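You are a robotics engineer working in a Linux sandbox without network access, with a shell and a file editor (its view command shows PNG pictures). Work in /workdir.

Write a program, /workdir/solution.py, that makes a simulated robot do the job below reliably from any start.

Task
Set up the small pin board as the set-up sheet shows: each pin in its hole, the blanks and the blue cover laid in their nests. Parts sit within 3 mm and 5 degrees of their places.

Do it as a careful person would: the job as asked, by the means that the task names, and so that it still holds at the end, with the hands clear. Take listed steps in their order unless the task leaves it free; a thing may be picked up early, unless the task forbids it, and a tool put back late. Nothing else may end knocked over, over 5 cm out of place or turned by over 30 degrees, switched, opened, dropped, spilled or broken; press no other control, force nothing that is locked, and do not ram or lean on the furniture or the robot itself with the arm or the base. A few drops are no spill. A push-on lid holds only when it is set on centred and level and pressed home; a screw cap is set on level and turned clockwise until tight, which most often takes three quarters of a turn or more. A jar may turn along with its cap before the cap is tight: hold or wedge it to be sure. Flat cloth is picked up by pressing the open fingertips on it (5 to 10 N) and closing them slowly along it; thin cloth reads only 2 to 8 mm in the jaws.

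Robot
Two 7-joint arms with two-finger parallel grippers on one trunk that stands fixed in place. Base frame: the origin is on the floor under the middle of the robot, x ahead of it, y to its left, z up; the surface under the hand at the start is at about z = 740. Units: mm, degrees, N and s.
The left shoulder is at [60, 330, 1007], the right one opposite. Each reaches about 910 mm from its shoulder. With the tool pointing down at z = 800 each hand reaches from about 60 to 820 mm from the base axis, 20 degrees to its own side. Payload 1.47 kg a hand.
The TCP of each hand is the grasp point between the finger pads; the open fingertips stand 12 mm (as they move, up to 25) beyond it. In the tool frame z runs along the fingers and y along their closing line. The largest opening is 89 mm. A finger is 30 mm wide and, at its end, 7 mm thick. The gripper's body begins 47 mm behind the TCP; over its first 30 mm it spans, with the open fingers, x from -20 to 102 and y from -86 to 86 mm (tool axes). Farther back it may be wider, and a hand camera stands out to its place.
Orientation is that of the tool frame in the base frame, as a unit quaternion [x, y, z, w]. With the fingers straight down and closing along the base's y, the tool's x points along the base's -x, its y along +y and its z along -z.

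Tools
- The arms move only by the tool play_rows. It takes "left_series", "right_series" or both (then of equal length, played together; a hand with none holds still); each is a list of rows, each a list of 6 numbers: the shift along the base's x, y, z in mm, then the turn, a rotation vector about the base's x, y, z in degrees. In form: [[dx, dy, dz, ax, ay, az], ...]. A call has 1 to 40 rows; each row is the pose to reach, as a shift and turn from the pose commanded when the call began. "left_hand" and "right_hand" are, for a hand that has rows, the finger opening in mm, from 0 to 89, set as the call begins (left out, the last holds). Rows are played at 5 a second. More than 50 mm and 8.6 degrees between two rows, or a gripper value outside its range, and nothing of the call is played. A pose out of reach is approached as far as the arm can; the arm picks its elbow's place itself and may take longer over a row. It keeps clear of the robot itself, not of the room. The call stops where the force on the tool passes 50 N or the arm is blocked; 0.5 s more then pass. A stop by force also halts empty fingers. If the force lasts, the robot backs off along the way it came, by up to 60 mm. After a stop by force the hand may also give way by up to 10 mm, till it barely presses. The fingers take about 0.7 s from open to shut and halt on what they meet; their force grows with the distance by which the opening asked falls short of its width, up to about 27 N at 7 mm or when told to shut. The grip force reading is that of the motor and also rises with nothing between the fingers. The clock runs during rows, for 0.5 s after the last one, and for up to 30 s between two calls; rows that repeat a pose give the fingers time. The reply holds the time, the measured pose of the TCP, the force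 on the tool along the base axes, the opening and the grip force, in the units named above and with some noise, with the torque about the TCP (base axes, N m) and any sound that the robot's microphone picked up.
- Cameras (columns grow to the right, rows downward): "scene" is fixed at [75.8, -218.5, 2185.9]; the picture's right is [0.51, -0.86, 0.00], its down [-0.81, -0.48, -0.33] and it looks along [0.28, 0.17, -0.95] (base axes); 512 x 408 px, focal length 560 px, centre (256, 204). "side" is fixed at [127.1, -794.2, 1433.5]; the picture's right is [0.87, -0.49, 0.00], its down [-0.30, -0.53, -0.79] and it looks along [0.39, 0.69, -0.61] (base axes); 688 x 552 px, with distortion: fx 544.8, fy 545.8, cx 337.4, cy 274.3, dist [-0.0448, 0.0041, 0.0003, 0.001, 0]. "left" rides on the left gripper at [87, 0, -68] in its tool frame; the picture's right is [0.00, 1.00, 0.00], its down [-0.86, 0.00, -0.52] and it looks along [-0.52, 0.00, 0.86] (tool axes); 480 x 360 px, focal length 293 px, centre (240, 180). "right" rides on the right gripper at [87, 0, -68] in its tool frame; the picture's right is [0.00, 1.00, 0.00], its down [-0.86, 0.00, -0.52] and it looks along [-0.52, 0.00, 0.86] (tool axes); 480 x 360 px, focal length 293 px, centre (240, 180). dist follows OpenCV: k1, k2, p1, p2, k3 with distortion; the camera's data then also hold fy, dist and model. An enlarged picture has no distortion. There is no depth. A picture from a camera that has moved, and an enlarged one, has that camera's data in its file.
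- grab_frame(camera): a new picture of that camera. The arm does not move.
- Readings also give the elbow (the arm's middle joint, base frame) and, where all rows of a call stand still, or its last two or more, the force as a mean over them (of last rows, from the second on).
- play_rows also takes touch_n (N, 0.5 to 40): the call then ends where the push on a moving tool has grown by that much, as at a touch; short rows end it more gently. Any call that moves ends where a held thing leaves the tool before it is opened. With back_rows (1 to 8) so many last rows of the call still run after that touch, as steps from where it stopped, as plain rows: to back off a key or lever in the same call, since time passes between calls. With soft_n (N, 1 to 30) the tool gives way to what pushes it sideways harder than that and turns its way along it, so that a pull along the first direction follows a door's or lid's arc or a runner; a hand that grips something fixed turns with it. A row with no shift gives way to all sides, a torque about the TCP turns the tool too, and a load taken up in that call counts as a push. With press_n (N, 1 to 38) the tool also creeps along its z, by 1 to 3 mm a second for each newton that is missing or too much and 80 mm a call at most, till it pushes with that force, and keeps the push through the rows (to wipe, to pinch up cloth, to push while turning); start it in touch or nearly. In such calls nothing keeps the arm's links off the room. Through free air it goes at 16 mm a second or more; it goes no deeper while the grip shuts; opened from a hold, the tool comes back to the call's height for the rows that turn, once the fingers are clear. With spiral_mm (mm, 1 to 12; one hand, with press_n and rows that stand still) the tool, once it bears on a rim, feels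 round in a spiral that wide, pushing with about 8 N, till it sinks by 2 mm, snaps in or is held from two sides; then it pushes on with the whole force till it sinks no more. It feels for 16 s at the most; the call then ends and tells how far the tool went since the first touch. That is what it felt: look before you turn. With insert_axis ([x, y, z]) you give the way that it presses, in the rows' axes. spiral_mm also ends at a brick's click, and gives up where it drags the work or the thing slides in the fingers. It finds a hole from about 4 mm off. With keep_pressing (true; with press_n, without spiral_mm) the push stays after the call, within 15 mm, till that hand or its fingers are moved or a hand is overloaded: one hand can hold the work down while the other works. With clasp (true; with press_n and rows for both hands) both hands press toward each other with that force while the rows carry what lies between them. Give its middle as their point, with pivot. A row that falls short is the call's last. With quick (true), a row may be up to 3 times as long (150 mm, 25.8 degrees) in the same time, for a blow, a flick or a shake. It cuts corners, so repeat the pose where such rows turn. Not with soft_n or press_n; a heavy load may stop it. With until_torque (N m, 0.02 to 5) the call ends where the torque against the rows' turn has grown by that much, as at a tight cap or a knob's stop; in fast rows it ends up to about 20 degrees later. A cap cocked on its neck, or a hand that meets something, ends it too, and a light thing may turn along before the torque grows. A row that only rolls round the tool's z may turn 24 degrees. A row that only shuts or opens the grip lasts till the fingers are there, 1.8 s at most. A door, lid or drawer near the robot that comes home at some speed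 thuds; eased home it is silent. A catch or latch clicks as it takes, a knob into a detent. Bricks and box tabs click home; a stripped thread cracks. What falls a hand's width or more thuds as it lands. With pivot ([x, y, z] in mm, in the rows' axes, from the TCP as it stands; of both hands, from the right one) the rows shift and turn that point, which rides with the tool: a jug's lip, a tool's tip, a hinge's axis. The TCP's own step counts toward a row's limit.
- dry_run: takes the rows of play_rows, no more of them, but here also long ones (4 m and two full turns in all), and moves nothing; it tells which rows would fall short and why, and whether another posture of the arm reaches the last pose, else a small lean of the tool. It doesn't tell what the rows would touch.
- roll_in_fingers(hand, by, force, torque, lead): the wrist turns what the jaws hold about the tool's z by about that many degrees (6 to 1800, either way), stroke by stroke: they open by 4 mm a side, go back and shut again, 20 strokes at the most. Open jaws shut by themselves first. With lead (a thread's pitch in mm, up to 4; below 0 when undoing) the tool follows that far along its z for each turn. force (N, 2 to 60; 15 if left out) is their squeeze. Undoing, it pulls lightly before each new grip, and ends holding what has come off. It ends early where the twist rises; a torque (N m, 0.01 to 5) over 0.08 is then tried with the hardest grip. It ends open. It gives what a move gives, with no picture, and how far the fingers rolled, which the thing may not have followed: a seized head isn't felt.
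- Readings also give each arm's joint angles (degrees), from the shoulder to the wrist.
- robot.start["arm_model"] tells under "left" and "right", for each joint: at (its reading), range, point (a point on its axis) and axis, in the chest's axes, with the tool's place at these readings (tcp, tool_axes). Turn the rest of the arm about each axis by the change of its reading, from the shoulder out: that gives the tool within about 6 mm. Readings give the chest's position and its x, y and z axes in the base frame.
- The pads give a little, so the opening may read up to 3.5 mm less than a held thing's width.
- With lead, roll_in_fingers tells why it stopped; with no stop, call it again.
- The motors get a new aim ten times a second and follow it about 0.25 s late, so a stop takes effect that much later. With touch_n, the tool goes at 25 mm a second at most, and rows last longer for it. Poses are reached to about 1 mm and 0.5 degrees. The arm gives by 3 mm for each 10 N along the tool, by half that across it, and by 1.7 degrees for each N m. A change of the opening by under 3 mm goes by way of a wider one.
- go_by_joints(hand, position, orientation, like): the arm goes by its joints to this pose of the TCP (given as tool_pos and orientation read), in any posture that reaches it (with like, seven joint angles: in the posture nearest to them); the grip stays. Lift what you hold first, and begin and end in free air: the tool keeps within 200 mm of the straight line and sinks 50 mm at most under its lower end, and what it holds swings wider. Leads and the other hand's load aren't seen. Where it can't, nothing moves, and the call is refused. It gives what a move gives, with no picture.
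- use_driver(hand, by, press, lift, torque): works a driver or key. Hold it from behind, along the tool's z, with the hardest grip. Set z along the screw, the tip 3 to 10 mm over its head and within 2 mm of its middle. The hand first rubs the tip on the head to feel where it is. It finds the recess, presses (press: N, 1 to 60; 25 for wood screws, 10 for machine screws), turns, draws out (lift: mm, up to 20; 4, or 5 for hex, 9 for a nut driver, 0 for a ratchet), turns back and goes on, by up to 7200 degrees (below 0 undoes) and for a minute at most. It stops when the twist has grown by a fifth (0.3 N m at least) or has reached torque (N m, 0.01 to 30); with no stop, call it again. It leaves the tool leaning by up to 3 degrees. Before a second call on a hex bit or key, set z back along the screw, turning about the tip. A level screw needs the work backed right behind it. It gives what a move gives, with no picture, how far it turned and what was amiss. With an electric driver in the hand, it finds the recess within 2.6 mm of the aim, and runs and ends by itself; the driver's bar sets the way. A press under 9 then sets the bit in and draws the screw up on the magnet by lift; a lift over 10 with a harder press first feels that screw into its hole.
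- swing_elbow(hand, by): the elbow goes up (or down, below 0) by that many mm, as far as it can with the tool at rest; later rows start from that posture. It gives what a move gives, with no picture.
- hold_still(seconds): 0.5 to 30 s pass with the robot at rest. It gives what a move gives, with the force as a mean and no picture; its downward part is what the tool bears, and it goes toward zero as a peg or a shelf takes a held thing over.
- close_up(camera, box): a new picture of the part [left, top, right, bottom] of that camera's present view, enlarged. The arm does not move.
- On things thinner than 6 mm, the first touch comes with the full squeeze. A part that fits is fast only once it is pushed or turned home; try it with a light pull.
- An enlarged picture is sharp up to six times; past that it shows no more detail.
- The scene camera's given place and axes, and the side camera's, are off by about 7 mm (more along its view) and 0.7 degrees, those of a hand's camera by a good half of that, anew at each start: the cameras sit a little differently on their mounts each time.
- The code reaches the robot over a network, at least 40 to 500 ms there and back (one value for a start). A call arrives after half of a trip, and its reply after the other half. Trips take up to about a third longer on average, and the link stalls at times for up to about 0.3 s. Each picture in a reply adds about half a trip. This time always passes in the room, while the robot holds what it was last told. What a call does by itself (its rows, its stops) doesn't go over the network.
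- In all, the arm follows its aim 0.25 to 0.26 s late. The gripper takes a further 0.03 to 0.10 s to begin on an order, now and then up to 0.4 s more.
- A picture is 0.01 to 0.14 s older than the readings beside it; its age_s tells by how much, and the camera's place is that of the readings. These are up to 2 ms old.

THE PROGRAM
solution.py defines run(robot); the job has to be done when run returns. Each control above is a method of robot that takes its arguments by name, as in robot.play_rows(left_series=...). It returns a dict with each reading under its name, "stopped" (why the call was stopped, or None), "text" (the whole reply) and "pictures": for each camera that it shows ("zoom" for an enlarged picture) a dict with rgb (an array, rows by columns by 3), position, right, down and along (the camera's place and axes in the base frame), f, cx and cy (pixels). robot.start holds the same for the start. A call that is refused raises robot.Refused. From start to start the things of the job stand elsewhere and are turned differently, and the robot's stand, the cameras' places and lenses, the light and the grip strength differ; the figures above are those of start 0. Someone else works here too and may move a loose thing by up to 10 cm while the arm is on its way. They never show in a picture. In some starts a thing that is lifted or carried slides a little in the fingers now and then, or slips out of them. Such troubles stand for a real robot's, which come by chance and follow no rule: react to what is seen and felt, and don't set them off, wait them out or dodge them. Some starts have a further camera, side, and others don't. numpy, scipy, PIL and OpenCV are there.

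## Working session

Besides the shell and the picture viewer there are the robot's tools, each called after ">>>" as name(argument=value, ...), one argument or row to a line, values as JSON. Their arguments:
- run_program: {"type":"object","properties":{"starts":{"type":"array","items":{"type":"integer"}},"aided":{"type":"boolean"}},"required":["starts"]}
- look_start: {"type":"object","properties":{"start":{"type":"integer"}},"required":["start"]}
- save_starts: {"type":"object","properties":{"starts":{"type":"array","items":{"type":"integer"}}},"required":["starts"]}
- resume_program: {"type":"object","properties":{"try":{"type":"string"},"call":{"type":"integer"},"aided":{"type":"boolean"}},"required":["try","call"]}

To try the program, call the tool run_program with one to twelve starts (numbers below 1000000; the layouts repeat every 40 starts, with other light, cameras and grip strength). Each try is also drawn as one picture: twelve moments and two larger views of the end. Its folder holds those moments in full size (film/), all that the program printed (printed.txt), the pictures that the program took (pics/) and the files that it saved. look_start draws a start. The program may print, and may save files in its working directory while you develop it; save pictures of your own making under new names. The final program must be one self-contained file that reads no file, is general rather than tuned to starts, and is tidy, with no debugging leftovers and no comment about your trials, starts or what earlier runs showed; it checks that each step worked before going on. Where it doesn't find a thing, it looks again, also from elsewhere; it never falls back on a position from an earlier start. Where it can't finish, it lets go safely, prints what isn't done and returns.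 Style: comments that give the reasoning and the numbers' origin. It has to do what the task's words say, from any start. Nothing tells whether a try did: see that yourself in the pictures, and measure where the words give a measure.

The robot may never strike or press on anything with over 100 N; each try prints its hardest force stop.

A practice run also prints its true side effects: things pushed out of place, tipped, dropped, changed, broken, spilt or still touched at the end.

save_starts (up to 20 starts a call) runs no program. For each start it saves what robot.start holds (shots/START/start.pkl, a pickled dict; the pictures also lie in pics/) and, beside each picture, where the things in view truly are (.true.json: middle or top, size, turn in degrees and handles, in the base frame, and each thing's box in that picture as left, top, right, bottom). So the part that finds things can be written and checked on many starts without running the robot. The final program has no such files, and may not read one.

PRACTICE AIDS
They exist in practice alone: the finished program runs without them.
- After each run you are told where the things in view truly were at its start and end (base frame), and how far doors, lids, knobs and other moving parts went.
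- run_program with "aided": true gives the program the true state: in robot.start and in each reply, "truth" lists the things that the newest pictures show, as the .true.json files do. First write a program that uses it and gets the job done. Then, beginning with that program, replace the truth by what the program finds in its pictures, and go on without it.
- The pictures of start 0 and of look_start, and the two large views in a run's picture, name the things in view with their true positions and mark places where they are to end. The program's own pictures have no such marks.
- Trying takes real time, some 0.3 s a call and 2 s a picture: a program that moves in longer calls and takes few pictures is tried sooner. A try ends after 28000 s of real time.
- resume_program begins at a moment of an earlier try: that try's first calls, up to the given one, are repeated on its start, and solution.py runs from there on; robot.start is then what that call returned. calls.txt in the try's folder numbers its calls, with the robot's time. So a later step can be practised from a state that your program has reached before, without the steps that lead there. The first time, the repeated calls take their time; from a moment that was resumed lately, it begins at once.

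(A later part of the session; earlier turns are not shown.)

```bash
cd /workdir && ls runs | tail -20 && wc -l src/*.py && for s in 308 312; do echo "=== $s"; grep -v "^[0-9]*    \. " runs/041_start$s/log.txt | cut -c1-220 | head -90; done
```

```text
037_start290
037_start294
037_start298
037_start301
038_start276
039_start276
040_start302
040_start308
040_start311
040_start312
040_start318
040_start322
040_start323
040_start325
041_start302
041_start308
041_start311
041_start312
041_start322
041_start325
  152 src/10_base.py
   88 src/20_view.py
   93 src/30_board.py
  147 src/40_shapes.py
  360 src/50_find.py
  203 src/60_arm.py
  291 src/70_plan.py
  467 src/80_job.py
 1801 total
=== 308
111 STOCK v 2 23 17 4 real 225
111   + pierced blank [529.9 170.3 762. ] tilt 0 yaw 90 m 0.86 err [-0.1  0.3  1. ] tilt 0/0
111   + strip blank [ 410.  -486.2  762. ] tilt 0 yaw 81 m 0.92 err [0.  0.8 1. ] tilt 0/0
111   + strip blank [ 252.2 -462.4  762. ] tilt 0 yaw 81 m 0.91 err [0.2 0.6 1. ] tilt 0/0
111   + notched blank [ 331.2 -474.   762. ] tilt 0 yaw -99 m 0.93 err [0.2 1.  1. ] tilt 0/0
111   + notched blank [ 489.  -498.4  762. ] tilt 0 yaw -99 m 0.92 err [0.  0.6 1. ] tilt 0/0
111   + blue cover [455.9 327.7 758. ] tilt 0 yaw 108 m 0.88 
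111   + pin [580.5  70.2 771.5] tilt 0 yaw -0 m 0.77 err [0.5 0.2 0.5] tilt 0/0
111   + pin [592.9 158.1 771.5] tilt 0 yaw 0 m 0.75 err [-0.1  0.1  0.5] tilt 0/0
111   + pin [591.    1.8 771.5] tilt 0 yaw -0 m 0.75 err [ 0.  -0.2  0.5] tilt 0/0
111   + pin [450.9  83.4 771.5] tilt 0 yaw 0 m 0.74 err [-0.1  0.4  0.5] tilt 0/0
111   + pin [266.1 -64.4 771.5] tilt 0 yaw 0 m 0.74 err [ 0.1 -0.4  0.5] tilt 0/0
111   + pin [326.8 306.6 771.5] tilt 0 yaw -0 m 0.72 err [-0.2  0.6  0.5] tilt 0/0
111   + pin [405.9 131.9 771.5] tilt 0 yaw 0 m 0.72 err [-0.1 -0.1  0.5] tilt 0/0
111   + pin [456.9 164.1 771.5] tilt 0 yaw -0 m 0.71 err [-0.1  0.1  0.5] tilt 0/0
111   + pin [272.9  46.3 771.5] tilt 0 yaw -0 m 0.71 err [-0.1 -0.7  0.5] tilt 0/0
111   + pin [ 282.3 -127.9  771.5] tilt 0 yaw -0 m 0.71 err [0.3 0.1 0.5] tilt 0/0
111   + pin [253.  296.5 771.5] tilt 0 yaw -0 m 0.70 err [-0.   0.5  0.5] tilt 0/0
111 MOVE pin [592.9 158.1 771.5] tilt 0 yaw 0 m 0.75 -> pin in A6 left cost 0.2 op 34.0 tilts 0 0 camz 0.0
144  inspect v 24 pin [593.2 158.3 771.5] tilt 0 yaw 6 m 0.82 moved [0.3 0.2 0. ] err [0.2 0.3 0.5] tilt 0/0
166  held v 25 m 0.71 slid [-0.6 -0.   0.8] [ 0.2  0.4 -0. ] err [-0.7  0.8 -0.9] tilt 0/0
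185  inspect v 26 pin [489.2  10.3 777.5] tilt 0 yaw 5 m 0.69 moved [-0.   0.5  0. ] err [ 0.2  0.3 -0.5] tilt 0/0
185 MOVE pin [326.8 306.6 771.5] tilt 0 yaw -0 m 0.72 -> pin in B7 left cost 0.3 op 34.0 tilts 0 0 camz 0.0
189  inspect v 27 pin [327.1 306.2 771.5] tilt 0 yaw 6 m 0.79 moved [ 0.2 -0.4  0. ] err [0.1 0.2 0.5] tilt 0/0
218  held v 28 m 0.75 slid [ 0.1 -0.1  0.7] [0.3 0.1 0. ] err [ 0.4 -0.1 -0.1] tilt 0/0
237  inspect v 29 pin [521.  -21.7 777.5] tilt 0 yaw -6 m 0.65 moved [-0.2  0.5  0. ] err [-0.   0.3 -0.5] tilt 0/0
237 MOVE pin [580.5  70.2 771.5] tilt 0 yaw -0 m 0.77 -> pin in D7 left cost 0.0 op 34.0 tilts 0 0 camz 0.0
240  inspect v 30 pin [580.4  70.2 771.5] tilt 0 yaw 5 m 0.81 moved [-0.1  0.   0. ] err [0.4 0.2 0.5] tilt 0/0
260  held v 31 m 0.70 slid [-0.3  0.1  1.1] [-0.2  0.3  0. ] err [-0.4  0.3 -0.7] tilt 0/1
278  inspect v 32 pin [520.8 -86.3 777.5] tilt 0 yaw -6 m 0.61 moved [-0.3 -0.1  0. ] err [-0.2 -0.3 -0.5] tilt 0/0
288 MOVE strip blank [ 410.  -486.2  762. ] tilt 0 yaw 81 m 0.92 -> strip blank right cost 2.5 op 66 tilts 0 0 camz 0.0
292  inspect v 33 strip blank [ 410.  -486.6  762. ] tilt 0 yaw 81 m 0.97 moved [-0.1 -0.4  0. ] err [-0.   0.4  1. ] tilt 0/0
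329  held v 34 m 0.83 slid [0.2 0.3 0.4] [-0.4  0.2  0. ] err [0.8 0.2 0.6] tilt 1/1
334  held v 35 m 0.83 slid [ 0.1 -0.  -0.1] [-0.2  0.   0. ] err [0.  0.6 0.3] tilt 0/1
345  inspect v 36 strip blank [488.7 -58.6 762. ] tilt 0 yaw -91 m 0.96 moved [-0.5 -0.4  0. ] err [0.7 0.4 1. ] tilt 0/0
372 TRUE disturbed [(array([ 405., -237.,   -3.]), -99.0), (array([ 7., -6., -3.]), 89.0)]
372 MOVE strip blank [ 252.2 -462.4  762. ] tilt 0 yaw 81 m 0.91 -> second strip blank right cost 4.5 op 66 tilts 0 0 camz 0.0
377  inspect v 37 strip blank [ 251.5 -462.7  762. ] tilt 0 yaw 81 m 0.98 moved [-0.7 -0.4  0. ] err [-0.5  0.3  1. ] tilt 0/0
413  held v 38 m 0.90 slid [0.1 0.3 0.3] [0.1 0.1 0.3] err [0.2 0.4 1.1] tilt 1/1
419  held v 39 m 0.85 slid [-0.1 -0.   0.1] [ 0.1 -0.  -0. ] err [-0.2  0.7  0.7] tilt 0/1
432  inspect v 40 strip blank [488.4 -58.6 764. ] tilt 0 yaw -90 m 0.53 moved [-0.7 -0.4  0. ] err [0.4 0.4 1. ] tilt 0/0
445 STOCK v 41 44 17 9 real 562
445 SQUARE strip blank [488.4 -58.6 764. ] tilt 0 yaw -90 m 0.63 right [array([21., -0.,  0.]), array([ 0., 21., -0.])]
508  inspect v 45 strip blank [488.1 -59.2 764. ] tilt 0 yaw -90 m 0.73 moved [-1. -1.  0.] err [ 0.1 -0.2  1. ] tilt 0/0
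508 TRUE squared [(array([ 1., -1., -1.]), 90.0), (array([ 7., -2., -3.]), 90.0)]
520 STOCK v 46 49 17 9 real 644
545 PRINT The board is set up.
545 END real 660 cpu 88 pics 49 board 425.08 -150.16 760.0 -90.04
=== 312
103 STOCK v 2 23 17 4 real 198
103   + pierced blank [573.2 205.8 762. ] tilt 0 yaw 81 m 0.87 err [ 0.2 -0.2  1. ] tilt 0/0
103   + strip blank [ 426.1 -434.1  762. ] tilt 0 yaw 83 m 0.95 err [0.1 0.9 1. ] tilt 0/0
103   + strip blank [ 267.3 -415.2  762. ] tilt 0 yaw 83 m 0.93 err [-0.7 -0.2  1. ] tilt 0/0
103   + notched blank [ 346.9 -424.6  762. ] tilt 0 yaw -97 m 0.94 err [-0.1  0.4  1. ] tilt 0/0
103   + notched blank [ 505.4 -443.9  762. ] tilt 0 yaw -97 m 0.93 err [-0.6  0.1  1. ] tilt 0/0
103   + blue cover [470.4 340.  758. ] tilt 0 yaw 142 m 0.86 
103   + pin [594.4  93.1 771.5] tilt 0 yaw -0 m 0.78 err [0.4 0.1 0.5] tilt 0/0
103   + pin [428.4 158.7 771.5] tilt 0 yaw -0 m 0.74 err [ 0.4 -0.3  0.5] tilt 0/0
103   + pin [587.   -0.6 771.5] tilt 0 yaw 0 m 0.74 err [-0.  -0.6  0.5] tilt 0/0
103   + pin [429.7 436.8 771.5] tilt 0 yaw -0 m 0.73 err [-0.3 -0.2  0.5] tilt 0/0
103   + pin [229.1 -28.8 771.5] tilt 0 yaw -0 m 0.72 err [0.1 0.2 0.5] tilt 0/0
103   + pin [270.1  36.3 771.5] tilt 0 yaw -0 m 0.71 err [0.1 0.3 0.5] tilt 0/0
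103   + pin [320.6 350.4 771.5] tilt 0 yaw -0 m 0.71 err [-0.4  0.4  0.5] tilt 0/0
103   + pin [342.7 392.8 771.5] tilt 0 yaw 0 m 0.71 err [-0.3 -0.2  0.5] tilt 0/0
103   + pin [237.8 -81.8 771.5] tilt 0 yaw -0 m 0.70 err [-0.2  0.2  0.5] tilt 0/0
103   + pin [235.8 101.8 771.5] tilt 0 yaw 0 m 0.69 err [-0.2 -0.2  0.5] tilt 0/0
103   + pin [245.2 362.8 771.5] tilt 0 yaw 0 m 0.67 err [ 0.2 -0.2  0.5] tilt 0/0
144 MOVE pin [237.8 -81.8 771.5] tilt 0 yaw -0 m 0.70 -> pin in G6 right cost 0.1 op 34.0 tilts 0 0 camz 0.0
148  inspect v 24 pin [238.2 -82.  771.5] tilt 0 yaw 6 m 0.74 moved [ 0.4 -0.2  0. ] err [ 0.2 -0.   0.5] tilt 0/0
168  held v 25 m 0.70 slid [-0.9  0.1  1.1] [-0.2 -0.1  0. ] err [-0.7  0.1 -0.6] tilt 0/0
178  inspect v 26 pin [ 489.2 -132.1  777.5] tilt 0 yaw -6 m 0.74 moved [0.2 0.  0. ] err [ 0.2 -0.1 -0.5] tilt 0/0
178 MOVE pin [229.1 -28.8 771.5] tilt 0 yaw -0 m 0.72 -> pin in H7 right cost 0.0 op 34.0 tilts 0 0 camz 0.0
182  inspect v 27 pin [229.5 -29.1 771.5] tilt 0 yaw 6 m 0.72 moved [ 0.4 -0.3  0. ] err [ 0.5 -0.1  0.5] tilt 0/0
207  held v 28 m 0.70 slid [-0.6 -0.1  1.1] [ 0.2  0.4 -0. ] err [-0.4 -0.3 -0.7] tilt 0/0
223  inspect v 29 pin [ 521.2 -164.6  777.5] tilt 0 yaw -6 m 0.66 moved [ 0.2 -0.4  0. ] err [ 0.2 -0.6 -0.5] tilt 0/0
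223 MOVE pin [270.1  36.3 771.5] tilt 0 yaw -0 m 0.71 -> pin in J7 right cost 0.0 op 34.0 tilts 0 0 camz 0.0
227  inspect v 30 pin [270.3  35.6 771.5] tilt 0 yaw 6 m 0.80 moved [ 0.2 -0.7  0. ] err [ 0.3 -0.4  0.5] tilt 0/0
257 FAIL in inspect the pin is not where it was
257 FAIL in transfer the pin is not where it was
257 FAIL in advance the pin is not where it was
257 PRINT Looking again: the pin is not where it was
307 STOCK v 32 47 17 9 real 438
307   + pin [ 510.7 -228.3  791.5] tilt 0 yaw -0 m 0.52 err [-0.3 -0.3  0.5] tilt 0/0
341 MOVE pin [ 510.7 -228.3  791.5] tilt 0 yaw -0 m 0.52 -> pin in J7 right cost 0.0 op 34.0 tilts 0 0 camz 0.0
345  inspect v 48 pin [ 510.5 -228.3  791.5] tilt 0 yaw -6 m 0.73 moved [-0.2  0.   0. ] err [-0.5 -0.3  0.5] tilt 0/0
356  held v 49 m 0.83 slid [-1.   0.1  2.1] [-0.3  0.1 -0. ] err [-0.8  1.3 -0.5] tilt 0/0
368  inspect v 50 pin [ 521.  -228.7  777.5] tilt 0 yaw -5 m 0.82 moved [ 0.1 -0.5  0. ] err [ 0.  -0.7 -0.5] tilt 0/0
368 MOVE notched blank [ 505.4 -443.9  762. ] tilt 0 yaw -97 m 0.93 -> notched blank right cost 2.6 op 66 tilts 0 0 camz 0.0
374  inspect v 51 notched blank [ 505.8 -443.9  762. ] tilt 0 yaw -97 m 0.95 moved [0.4 0.  0. ] err [-0.2  0.1  1. ] tilt 0/0
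390  held v 52 m 0.73 slid [ 0.   0.  -0.7] [-0.4 -0.2 -0.2] err [-0.3  0.2  0.9] tilt 1/2
395  held v 53 m 0.86 slid [-0.   0.1  0.1] [-0.3 -0.1  0. ] err [0.4 0.3 0.4] tilt 0/1
412  inspect v 54 notched blank [ 487.5 -191.9  762. ] tilt 0 yaw -91 m 0.94 moved [-1.4  0.2  0. ] err [0.5 0.1 1. ] tilt 0/0
429 TRUE disturbed [(array([ 233., -142.,   -3.]), -97.0), (array([ 5., -8., -3.]), -90.0)]
429 MOVE notched blank [ 346.9 -424.6  762. ] tilt 0 yaw -97 m 0.91 -> second notched blank right cost 4.3 op 66 tilts 0 0 camz 0.0
434  inspect v 55 notched blank [ 347.  -424.9  762. ] tilt 0 yaw -97 m 0.95 moved [ 0.1 -0.4  0. ] err [-0.   0.1  1. ] tilt 0/0
451  held v 56 m 0.81 slid [-4.  -0.1  3. ] [ 0.1 -0.3 -0. ] err [-0.5 -0.4  0.4] tilt 0/0
456  held v 57 m 0.80 slid [-0.1  0.1  0.2] [ 0.  -0.   0.1] err [ 0.1 -0.  -0. ] tilt 0/0
466  inspect v 58 notched blank [ 487.9 -191.9  764. ] tilt 0 yaw -90 m 0.76 moved [-1.1  0.2  0. ] err [-0.1  0.1  1. ] tilt 0/0
476 STOCK v 59 62 17 9 real 622
476 SQUARE notched blank [ 487.9 -191.9  764. ] tilt 0 yaw -90 m 0.58 right [array([21., -0.,  0.]), array([ 0., 21., -0.])]
543  inspect v 63 notched blank [ 485.3 -193.1  764. ] tilt 0 yaw -91 m 0.86 moved [-3.7 -1.   0. ] err [ 0.3 -1.1  1. ] tilt 0/0
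543 TRUE squared [(array([-0., -4., -1.]), -90.0), (array([ 4., -4., -3.]), -90.0)]
543 SQUARE notched blank [ 485.3 -193.1  764. ] tilt 0 yaw -91 m 0.86 right [array([21., -0.,  0.]), array([ 0., 21., -0.])]
580  inspect v 64 notched blank [ 488.9 -191.1  764. ] tilt 0 yaw -91 m 0.92 moved [-0.1  1.1  0. ] err [-0.1  0.9  1. ] tilt 0/0
596 TRUE disturbed [(array([  5., -12.,  -1.]), -91.0), (array([-0., -1., -3.]), -91.0)]
596 TRUE squared [(array([  5., -12.,  -1.]), -91.0), (array([-0., -1., -3.]), -91.0)]
605 STOCK v 65 68 17 9 real 752
605 SQUARE notched blank [ 477.5 -197.4  763.3] tilt 1 yaw -91 m 0.55 right [array([21., -0.,  0.]), array([ 0., 21., -0.])]
670  inspect v 69 notched blank [ 488.4 -196.7  764. ] tilt 0 yaw -90 m 0.89 moved [-0.6 -4.6  0. ] err [0.4 0.3 1. ] tilt 0/0
670 TRUE squared [(array([ 5., -1., -1.]), -89.0), (array([-0., -1., -3.]), -91.0)]
670 SQUARE notched blank [ 488.4 -196.7  764. ] tilt 0 yaw -90 m 0.89 right [array([21., -0.,  0.]), array([ 0., 21., -0.])]
707  inspect v 70 notched blank [ 489.1 -197.1  764. ] tilt 0 yaw -90 m 0.89 moved [ 0.1 -4.9  0. ] err [ 0.1 -0.1  1. ] tilt 0/0
707 TRUE squared [(array([ 5.,  0., -1.]), -89.0), (array([-0.,  0., -3.]), -91.0)]
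707 SQUARE notched blank [ 489.1 -197.1  764. ] tilt 0 yaw -90 m 0.89 right [array([21., -0.,  0.]), array([ 0., 21., -0.])]
745  inspect v 71 notched blank [ 489.2 -196.9  764. ] tilt 0 yaw -90 m 0.89 moved [ 0.2 -4.8  0. ] err [0.2 0.1 1. ] tilt 0/0
745 TRUE squared [(array([ 5.,  0., -1.]), -90.0), (array([-0.,  0., -3.]), -91.0)]
745 SQUARE notched blank [ 489.2 -196.9  764. ] tilt 0 yaw -90 m 0.89 right [array([21., -0.,  0.]), array([ 0., 21., -0.])]
782  inspect v 72 notched blank [ 489.2 -197.   764. ] tilt 0 yaw -90 m 0.90 moved [ 0.2 -4.8  0. ] err [0.2 0.  1. ] tilt 0/0
782 TRUE squared [(array([ 5.,  0., -1.]), -90.0), (array([-0.,  0., -3.]), -91.0)]
793 PRINT Not done: second notched blank
793 END real 913 cpu 142 pics 72 board 425.06 -100.08 760.0 -90.04
```

```bash
cd /workdir && cat src/80*.py
```

```text
# ---------------------------------------------------------------------------
# Doing the job
# ---------------------------------------------------------------------------

class Job:
    # Where each hand looks from, on its own side: x, y and the lean that points its camera down.
    # Nearly every spot of the table then shows in two pictures or more.
    STATIONS = [(550, y, 33) for y in (520, 370, 220, 70)] + [(360, y, 12) for y in (70, 220, 370, 520)]
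    # Strips come before notched blanks, whose outline they nearly contain.
    STOCK = {PIERCED: 1, STRIP: 2, NOTCHED: 2, COVER: 1, PIN: 11}
    # The task allows 3 mm and 5 degrees; the rest is left for the error of measuring.
    OFF_MM, OFF_DEGREES = 2.2, 3.0
    MOST_STEPS, MOST_SETBACKS = 70, 16      # the job takes 17 steps and a few detours

    def __init__(self, robot):
        self.robot, readings = robot, dict(robot.start)
        self.arms = [Arm(robot, name, readings) for name in ("right", "left")]
        self.at_work = list(self.arms)      # the arms that are not parked
        self.board, self.places = None, []
        self.fixtures, self.things, self.errors = [], [], []

    def besides(self, thing):
        return self.fixtures + [other for other in self.things if other is not thing]

    def stacks(self):
        """The pairs of like blanks that lie on each other, as (lower, upper)."""
        return [(lower, upper) for lower, upper in combinations(self.things, 2)
                if upper.shape is lower.shape and np.linalg.norm(upper.pose.p - lower.pose.p) < 5]

    # Getting about ---------------------------------------------------------

    def work_with(self, arm):
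        """One arm works at a time, while the other is parked."""
        for other in self.at_work[::-1]:
            if other is not arm:
                self.park(other)
        self.at_work = [arm] if arm else []

    def park(self, arm):
        if arm.can_follow([self.aloft(arm.pose), arm.parked]):
            self.travel(arm, arm.parked)
        else:       # a joint's limit bars the straight way; the way by joints may dip by 50 mm
            arm.move(self.aloft(arm.pose.shifted(-UP * 70)).shifted(UP * 70))
        arm.straighten()

    def aloft(self, pose, load=None):
        """The pose, raised till the hand and its load pass over everything."""
        points = hand_points(60)[::4]
        points = pose.out(np.r_[points, load.hull] if load else points)
        rise = max(SAFE_Z - points[:, 2].min(), 0)
        while clearance(points + UP * rise, self.besides(None)) < 15:
            rise += 10
        return pose.shifted(UP * rise)

    def travel(self, arm, *goals, opening=None):
        """Go straight up, then over the goals.

        Loads go at about 70 mm/s. A pin that slips out at that speed has the energy to tip over the
        rim of its spigot and roll away, so upright pins go half as fast.
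        """
        aloft, pace = partial(self.aloft, load=arm.load), 0.38 if arm.load else 1.0
        if arm.load and arm.load.shape is PIN and (arm.pose @ arm.load.pose).tilt < 8:
            pace /= 2
        if aloft(arm.pose).p[2] > arm.pose.p[2] + 5:
            arm.move(aloft(arm.pose), pace=0.4)
        waypoints = map(aloft, arm.path(list(map(aloft, goals)), pace=1.7))
        arm.move(*waypoints, pace=pace, opening=opening)

    def lane(self, arm, goal):
        """Waypoints for a load along rows 4 and 5, as far as they are in easy reach.

        These rows have no pins to fall on, and are far from the table's edge.
        """
        first, last = self.board.into([arm.pose.p, goal.p])
        # A pin goes straight if that is farther still from the edge, or if it is turned upright on the way.
        if arm.load.shape is PIN and (min(first[1], last[1]) > 0 or (arm.pose @ arm.load.pose).tilt > 8):
            return []
        ends = np.clip([first[0], last[0]], -BOARD.length / 2 - 40, BOARD.length / 2 + 40)
        poses = [Pose(self.board.out([x, PITCH / 2, last[2]]), goal.R)
                 for x in np.linspace(*ends, int(np.ptp(ends) / 60))]
        return [pose for pose in poses if arm.strain(pose) < arm.strain(goal) + 1]

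    def reaches(self, arm, *stops):
        """Ask the robot whether the arm can go down to each (pose, load) in turn."""
        self.work_with(arm)
        goals = [self.aloft(arm.pose)]
        for pose, load in stops:
            goals += [self.aloft(pose, load), pose, self.aloft(pose, stops[-1][1])]
        return arm.can_follow(goals)

    # Looking ---------------------------------------------------------------

    def tour(self, arm, variant):
        """Pictures of an arm's half of the table; each variant looks from other places."""
        self.work_with(arm)
        dx, dy, z, yaw = [(0, 0, 1025, 0), (-20, 50, 1050, 20), (20, -50, 1040, -20)][variant % 3]
        views = []
        for x, y, lean in self.STATIONS:
            station = Pose(np.array([x + dx, y * arm.side + dy, z]), pointing_down(yaw, lean))
            self.travel(arm, station, opening=0)        # shut, the fingers hide least
            views.append(arm.look())
        return views

    def spot_board(self, arm, variant):
        self.work_with(arm)
        arm.mount = arm.given_mount
        for x, y in np.roll([(480, -80), (420, -170), (540, 0)], variant, axis=0):
            self.travel(arm, Pose(np.array([x, y, 1070.0]), pointing_down(0, 24)), opening=0)
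            board = find_board(arm.look())
            if board:
                return board
        raise Failed("the board is not to be seen")

    def get_to_know_the_bench(self, variant):
        """Find the board, calibrate both cameras on it, and find everything else."""
        for arm in self.at_work:
            arm.unwind()
        self.work_with(None)
        views, board = [], self.spot_board(self.arms[0], variant)
        for arm in self.arms:
            views += self.tour(arm, variant)
            for yaw in np.array([45, -45, -135]) * arm.side:
                self.travel(arm, Pose(board.p + [-20, 70 * arm.side, 140], pointing_down(yaw, 5)))
                views.append(arm.look())
            board = calibrate(views, board)
            arm.cast = colour_cast([view for view in views if view.arm is arm], board)
        self.board, self.places = board, places_on(board)
        self.fixtures = [Thing(BOARD, board), *find_sheets(views, board)]
        self.fixtures += search(views, BLOCK, 1, self.fixtures, least=0.9 * LIKELY)
        self.take_stock(views)
        self.fixtures += [Thing(RIB, thing.pose.shifted(-UP * thing.shape.height)) for thing in self.things
                          if thing.shape in (STRIP, NOTCHED, PIERCED) and clearance(thing.hull, self.fixtures[:1]) > 1]

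    def survey(self, variant):
        self.work_with(None)
        self.take_stock([view for arm in self.arms for view in self.tour(arm, variant)])

    def take_stock(self, views, within=3.0):
        """Keep the things that are still where they were, and search for the others."""
        def still_there(thing):
            if sum(view.shows(thing.hull).mean() for view in views) < 1.5:
                return True         # too little is seen of its place to say otherwise
            seen = Thing(thing.shape, fit(views, thing.shape, thing.pose, LEVEL))
            thing.merit = likeness(views, seen.shape, seen.pose)
            moved = np.linalg.norm(seen.hull - thing.hull, axis=1).max() > within
            stacked = any(thing in stack for stack in stacks)
            if moved and stacked and thing.merit > UNCOVERED:
                thing.pose = seen.pose
            covered = clearance(thing.pose.p[None] + UP, self.besides(thing)) < 0
            shows = thing.merit > (DOUBTFUL if thing.shape is PIN else LIKELY) and not moved
            return shows or covered or stacked

        def missing(shape):
            return self.STOCK[shape] - sum(thing.shape is shape for thing in self.things)

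        def look_for(shape, least):
            self.things += search(views, shape, missing(shape), self.besides(None), self.errors, least)

        stacks = self.stacks()
        gone = [thing for thing in self.things if not still_there(thing)]
        self.things = [thing for thing in self.things if thing not in gone]
        for shape in self.STOCK:
            look_for(shape, DOUBTFUL if shape is PIN else 0.9 * LIKELY)
        for thing in gone:      # a part that is nowhere else is under the one that has fallen on its place
            if missing(thing.shape) and any(lies_under(thing, other) for other in self.things):
                self.things.append(thing)
        for _, thing in stacks:     # a stack looks like a single blank, so its upper one is there if it is nowhere else
            least = np.clip(thing.merit, LIKELY, SURE)
            for seen in search(views, thing.shape, 1, self.besides(thing), self.errors, least):
                thing.pose, thing.merit = seen.pose, seen.merit
        for shape in PARTS:     # from afar, steel on steel hardly shows: even a faint sighting is worth a close look
            look_for(shape, 0.9 * DOUBTFUL)

    def inspect(self, arm, thing, shift=np.zeros(3)):
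        """Look at a thing from above it and bring its pose up to date. It may have gone as far as shift."""
        def look():
            view = arm.look(np.r_[thing.hull, thing.hull + shift])
            view.screens += [pin.hull for pin in self.besides(thing) if pin.shape is PIN and pin.pose.tilt < 8]
            return view

        shape, pose, views = thing.shape, thing.pose, [look()]
        guesses = [pose.shifted(part) for part in np.linspace(0, shift, int(np.linalg.norm(shift) / 5) + 1)]
        if shape is PIN and pose.tilt > 30:     # from afar, a fallen pin's head is not always told from its spigot
            guesses.append(pin_pose(pose.p, -pose.axis))
        if rest(shape, pose) and (shape is PIN or pose.tilt < 0.1):     # at a known height, one picture will do
            fits = [settle(views, shape, guess) for guess in guesses]
            if shape is not PIN and thing.merit > UNCOVERED:        # had it slid, a blank beneath would pass for it
                around = [pose @ Pose.flat(x, y, 0) for x, y in product(range(-20, 21, 10), (-10, 0, 10))]
                fits += [other for other in map(partial(settle, views, shape), around) if other.merit > UNCOVERED]
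        else:
            sideways = arm.pose.R[:, 1] * np.sign(arm.pose.R[:, 1] @ (self.board.p - arm.pose.p))
            self.travel(arm, arm.pose.shifted(70 * sideways), opening=0)
            views.append(look())
            fits = [across_others(views, relocate(views, locate(views, shape, guess)), self.besides(thing))
                    for guess in guesses]
        seen = max(fits, key=lambda fitted: fitted.merit)
        if seen.merit < (DOUBTFUL if shape is PIN else LIKELY):
            raise Failed(f"the {shape.name} is not where it was", thing)
        thing.pose, thing.merit = seen.pose, seen.merit

    @staticmethod
    def measure_load(arm):
        """See how the load sits: it may have slid or turned between the pads, but not across them."""
        load = arm.load
        view = arm.look(arm.pose.out(load.hull))
        expected = view.tool @ load.pose
        slides = [(x, 0, 0) for x in (0, 4, -4, 8, -8)] + [(0, 0, z) for z in (-5, 5, 10, 15)]
        poses = [fit([view], load.shape, view.tool @ load.pose.shifted(slide), (6, 0.6, 6, 0.6, 3, 0.6), view.tool.R)
                 for slide in slides]
        # A slide along the line of sight hardly shows, so of like fits the nearer is taken.
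        seen = max(poses, key=lambda pose: (likeness([view], load.shape, pose)
                                            - np.linalg.norm(pose.p - expected.p) / 100))
        load.merit = likeness([view], load.shape, seen)
        if load.merit < DOUBTFUL:
            raise Failed(f"the {load.shape.name} does not sit right in the fingers")
        load.pose = view.tool.inverse() @ seen

    # Handling --------------------------------------------------------------

    def pick_up(self, thing, way):
        """Look again and grip, unless the thing, seen from close by, needs another grasp."""
        arm, in_hand = way.arm, way.pick.inverse() @ thing.pose
        self.travel(arm, way.pick.shifted(UP * 60), opening=80)
        self.inspect(arm, thing)
        pick = thing.pose @ in_hand.inverse()
        turned = np.linalg.norm(turn_of(pick.R @ way.pick.R.T))
        if turned > 30 or clearance(pick.out(hand_points(way.opening)), self.besides(thing)) < 0:
            return
        hover = 1.5 * lies_flush(thing, self.besides(thing))        # the last of the way is then felt
        self.travel(arm, pick, opening=way.opening)
        arm.align(self.aloft(pick), within=1.5)
        arm.lower(pick.shifted(UP * hover))
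        arm.align(pick.shifted(UP * hover), within=0.9)
        if hover:
            arm.bear_evenly(hover + 4)
        arm.grip(thing, in_hand)

    def set_down(self, way):
        """Carry the load over its place, measure it, and let it down till it is borne."""
        arm, place, load = way.arm, way.place, way.arm.load
        depth = place.entry - way.goal.out(load.shape.hull)[:, 2].min()

        def home():
            return touch_down(way.goal @ load.pose.inverse(), place)

        def above_entry(gap):
            return (way.goal @ load.pose.inverse()).shifted(UP * (depth + gap) + place.leeway)

        def is_home():
            # A pin on a hole's rim is 14 mm too high, a part on the pins more.
            return arm.pose.p[2] < home().p[2] + 5

        self.travel(arm, *self.lane(arm, above_entry(22)), above_entry(22))
        arm.lower(above_entry(22))
        self.measure_load(arm)
        if clearance(home().out(hand_points(load.shape.width)), self.besides(None)) < -0.5:
            raise Failed(f"the {load.shape.name} has slid too far to be set down")
        if np.any(place.leeway):
            # Come down clear of the pins, then go up to them, short of a hair.
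            arm.align(above_entry(5), within=1.0)
            arm.lower(home().shifted(UP * 5 + place.leeway))
            self.measure_load(arm)
            arm.align(home().shifted(UP * 3 + 0.12 * place.leeway))
            if load.shape is COVER:     # its far end is out of the picture, so the pin there is felt for
                arm.press(1.5, 1.5, way=-place.pose.R[:, 0])
                arm.press(3, 3)
            else:                       # let go while pressed to a pin, a blank would spring back
                arm.align(home().shifted(0.12 * place.leeway))
        else:
            arm.align(above_entry(5))
            arm.press(8 if load.shape is PIN and depth > 5 else 4, depth + 5)
            if not is_home():
                arm.press(10, 6, spiral_mm=4)
        if not is_home():
            raise Failed(f"the {place.name} did not go home")

    def transfer(self, thing, way):
        arm = way.arm
        self.pick_up(thing, way)
        if not arm.load:
            return
        taken_at = arm.pose
        self.things.remove(thing)
        try:
            self.set_down(way)
        except Failed:
            if arm.load:        # put it back rather than drop it
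                self.travel(arm, taken_at)
                arm.lower(taken_at.shifted(UP * 12))
                arm.align(taken_at.shifted(UP * 12), within=0.9)
                arm.press(4, 14)
            # What slipped right over its place may well have landed in it.
            if arm.load or np.linalg.norm((arm.pose.p - way.put.p)[:2]) > 8:
                raise
        # Fingers that have lost a part may have shut on top of it, and would drag it along if opened wide.
        arm.set_fingers(letting_go(thing.shape) if arm.load else arm.opening + 4)
        self.things.append(thing)
        self.verify(arm, thing, way.place, arm.pose.shifted(UP * 60))

    def verify(self, arm, thing, place, viewpoint):
        """See how a thing lies that has just been brought to a place."""
        thing.pose, thing.moves, thing.square = place.pose, thing.moves + 1, True
        self.travel(arm, viewpoint)
        arm.set_fingers(80)
        self.inspect(arm, thing)
        if thing.merit < LIKELY:
            raise Failed(f"the {place.name} does not look right", thing)
        if thing.shape in (STRIP, NOTCHED) and thing.merit < UNCOVERED:     # it may be the lower blank that shows
            self.check_the_board()

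    def stroke(self, arm, touch, shift):
        self.travel(arm, touch, opening=0)
        arm.lower(touch.shifted(UP * 8))
        arm.align(touch.shifted(UP * 8))
        arm.press(5, 8)
        end = Pose(np.r_[(touch.p + shift)[:2], arm.pose.p[2]], touch.R)
        arm.play(arm.path([end], pace=0.08), press_n=5, touch_n=12)

    def square_up(self, thing, place, arm, ways):
        for touch, shift in ways:
            self.stroke(arm, touch, shift)
            arm.move(arm.pose.shifted(UP - 5 * unit(shift)))        # lifted while pushing, the tips would flip it
        self.verify(arm, thing, place, Pose(place.pose.p + UP * 85, ways[0][0].R))

    def shove(self, thing, arm, touch, shift):
        self.travel(arm, touch.shifted(UP * 60), opening=80)
        before = thing.pose
        self.inspect(arm, thing)
        self.stroke(arm, thing.pose @ before.inverse() @ touch, shift)
        self.travel(arm, arm.pose.shifted(UP * 60))
        arm.set_fingers(80)
        before = thing.pose
        self.inspect(arm, thing, shift)
        if (thing.pose.p - before.p) @ unit(shift) < max(0.2 * np.linalg.norm(shift), 1):
            thing.stuck += (unit(shift),)

    def let_go(self):
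        """Open the fingers where they are, and lift them clear."""
        for arm in self.at_work:
            arm.set_fingers(min(arm.opening + 10, 89))
            arm.move(self.aloft(arm.pose), pace=0.3)

    # The course of the job -------------------------------------------------

    def sort_out(self):
        """The places that are still empty, and the things that are not in a place."""
        def sits_in(thing, place):
            off = place.pose.inverse() @ thing.pose
            turned = 0 if thing.shape is PIN else abs(wrap(off.yaw, thing.shape.symmetry))
            return (thing.shape is place.shape and thing.square and np.linalg.norm(off.p[:2]) < self.OFF_MM
                    and abs(off.p[2]) < 2.5 and max(turned, off.tilt) < self.OFF_DEGREES)

        empty, loose = [], list(self.things)
        for place in self.places:
            thing = next((thing for thing in loose if sits_in(thing, place)), None)
            if thing:
                loose.remove(thing)
            else:
                empty.append(place)
        return empty, loose

    def options(self, place, loose):
        """What can be done toward filling a place, best first, as (arm, stops on its way, action)."""
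        def priority(thing):
            distance = np.linalg.norm(thing.pose.p - place.pose.p)
            if thing.shape is not PIN or distance < 45:
                return distance - 10000
            # Most pins lie on the left, so those that the right arm reaches are kept for the right
            # half of the board. Standing pins go first, to make room round fallen ones.
            right_half = np.sign(self.board.into(place.pose.p)[0])
            return right_half * np.linalg.norm(thing.pose.p - self.arms[0].shoulder) + 1000 * (thing.pose.tilt > 8)

        def moving(thing, places, limit=np.inf):
            loose_others = [other for other in loose if other is not thing]
            places = [each for each in places if clearance(each.pose.out(each.shape.hull), loose_others) > 1]
            for way in transfers(thing, places, self.arms, self.besides(thing), limit)[:6]:
                load = Thing(thing.shape, way.pick.inverse() @ thing.pose)
                yield way.arm, [(way.pick, None), (way.put, load)], partial(self.transfer, thing, way)

        def squaring(part):
            for arm in sorted(self.arms, key=lambda arm: arm not in self.at_work):
                if ways := sweeps(part, place, arm, self.besides(part)):
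                    yield arm, [(touch, None) for touch, _ in ways], partial(self.square_up, part, place, arm, ways)

        def sliding(thing):
            for arm, touch, shift in shoves(thing, self.arms, self.besides(thing))[:4]:
                yield arm, [(touch, None)], partial(self.shove, thing, arm, touch, shift)

        def by_detour(pin, limit=np.inf):
            if pin.moves < (2 if limit == EASY else 5):     # more would be going round in circles
                for places in detours(pin, self.board, self.arms, self.besides(pin)):
                    yield from moving(pin, places, limit)

        wanted = sorted((thing for thing in loose if thing.shape is place.shape), key=priority)
        on_top = [other for other in loose if any(lies_under(thing, other) for thing in wanted)]
        candidates = [thing for thing in wanted if not any(lies_under(thing, other) for other in on_top)]
        pins = [thing for thing in candidates if thing.shape is PIN]
        # A fallen pin needs much room. It goes as soon as it has that, as pins set later may hem it in.
        for pin in pins:
            if pin.pose.tilt > 8 and has_room(pin, self.besides(pin)):
                yield from moving(pin, [place], EASY)
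                yield from by_detour(pin, EASY)
        for thing in candidates:
            if np.any(place.leeway):
                yield from squaring(thing)
            yield from moving(thing, [place])
        for pin in pins:
            yield from by_detour(pin)
        for thing in on_top + candidates:
            if thing.shape is not PIN or thing.pose.tilt > 70:
                yield from sliding(thing)

    def advance(self, place, loose):
        for arm, stops, action in self.options(place, loose):
            if self.reaches(arm, *stops):
                return action()
        raise Failed(f"no way found to place the {place.name}",
                     *(thing for thing in loose if thing.shape is place.shape))

    def check_the_board(self):
        """Look the whole board over, as later steps may have disturbed earlier ones."""
        stations = [Pose(self.board.p + [x, y, 200], pointing_down(0, 24))
                    for x, y in ((-70, 100), (10, 100), (10, -50), (-70, -50))]
        # The arm at work does it, unless the other reaches these places much more easily.
        arm = min(self.arms, key=lambda arm: max(map(arm.strain, stations)) + 2 * (arm not in self.at_work))
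        self.work_with(arm)
        views = []
        for station in stations:
            self.travel(arm, station, opening=0)
            views.append(arm.look())
        self.take_stock(views, within=1.8)      # two pixels from this height
        for _, upper in self.stacks():          # staggered, it has no clean outline; squared thrice, it is the light
            upper.square = upper.merit > UNCOVERED or upper.moves > 3

    def run(self):
        setbacks, unsure = 0, True
        for _ in range(self.MOST_STEPS):
            try:
                if unsure:
                    self.let_go()
                    (self.survey if self.board else self.get_to_know_the_bench)(setbacks)
                    unsure = False
                empty, loose = self.sort_out()
                if empty:
                    self.advance(empty[0], loose)
                    continue
                self.check_the_board()
                if not self.sort_out()[0]:
                    break
            except (Failed, self.robot.Refused) as setback:
                print(f"Looking again: {setback}")
                setbacks, unsure = setbacks + 1, True
                self.errors += getattr(setback, "mistaken", ())
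                self.things = [thing for thing in self.things if thing not in self.errors]
                if setbacks > self.MOST_SETBACKS:
                    break
        try:
            self.let_go()
            self.work_with(None)
        except (Failed, self.robot.Refused) as setback:
            print(f"Could not park the arms: {setback}")
        undone = [place.name for place in self.sort_out()[0]] if self.board else ["everything; no board found"]
        print("Not done: " + ", ".join(undone) if undone else "The board is set up.")


def run(robot):
    Job(robot).run()
```

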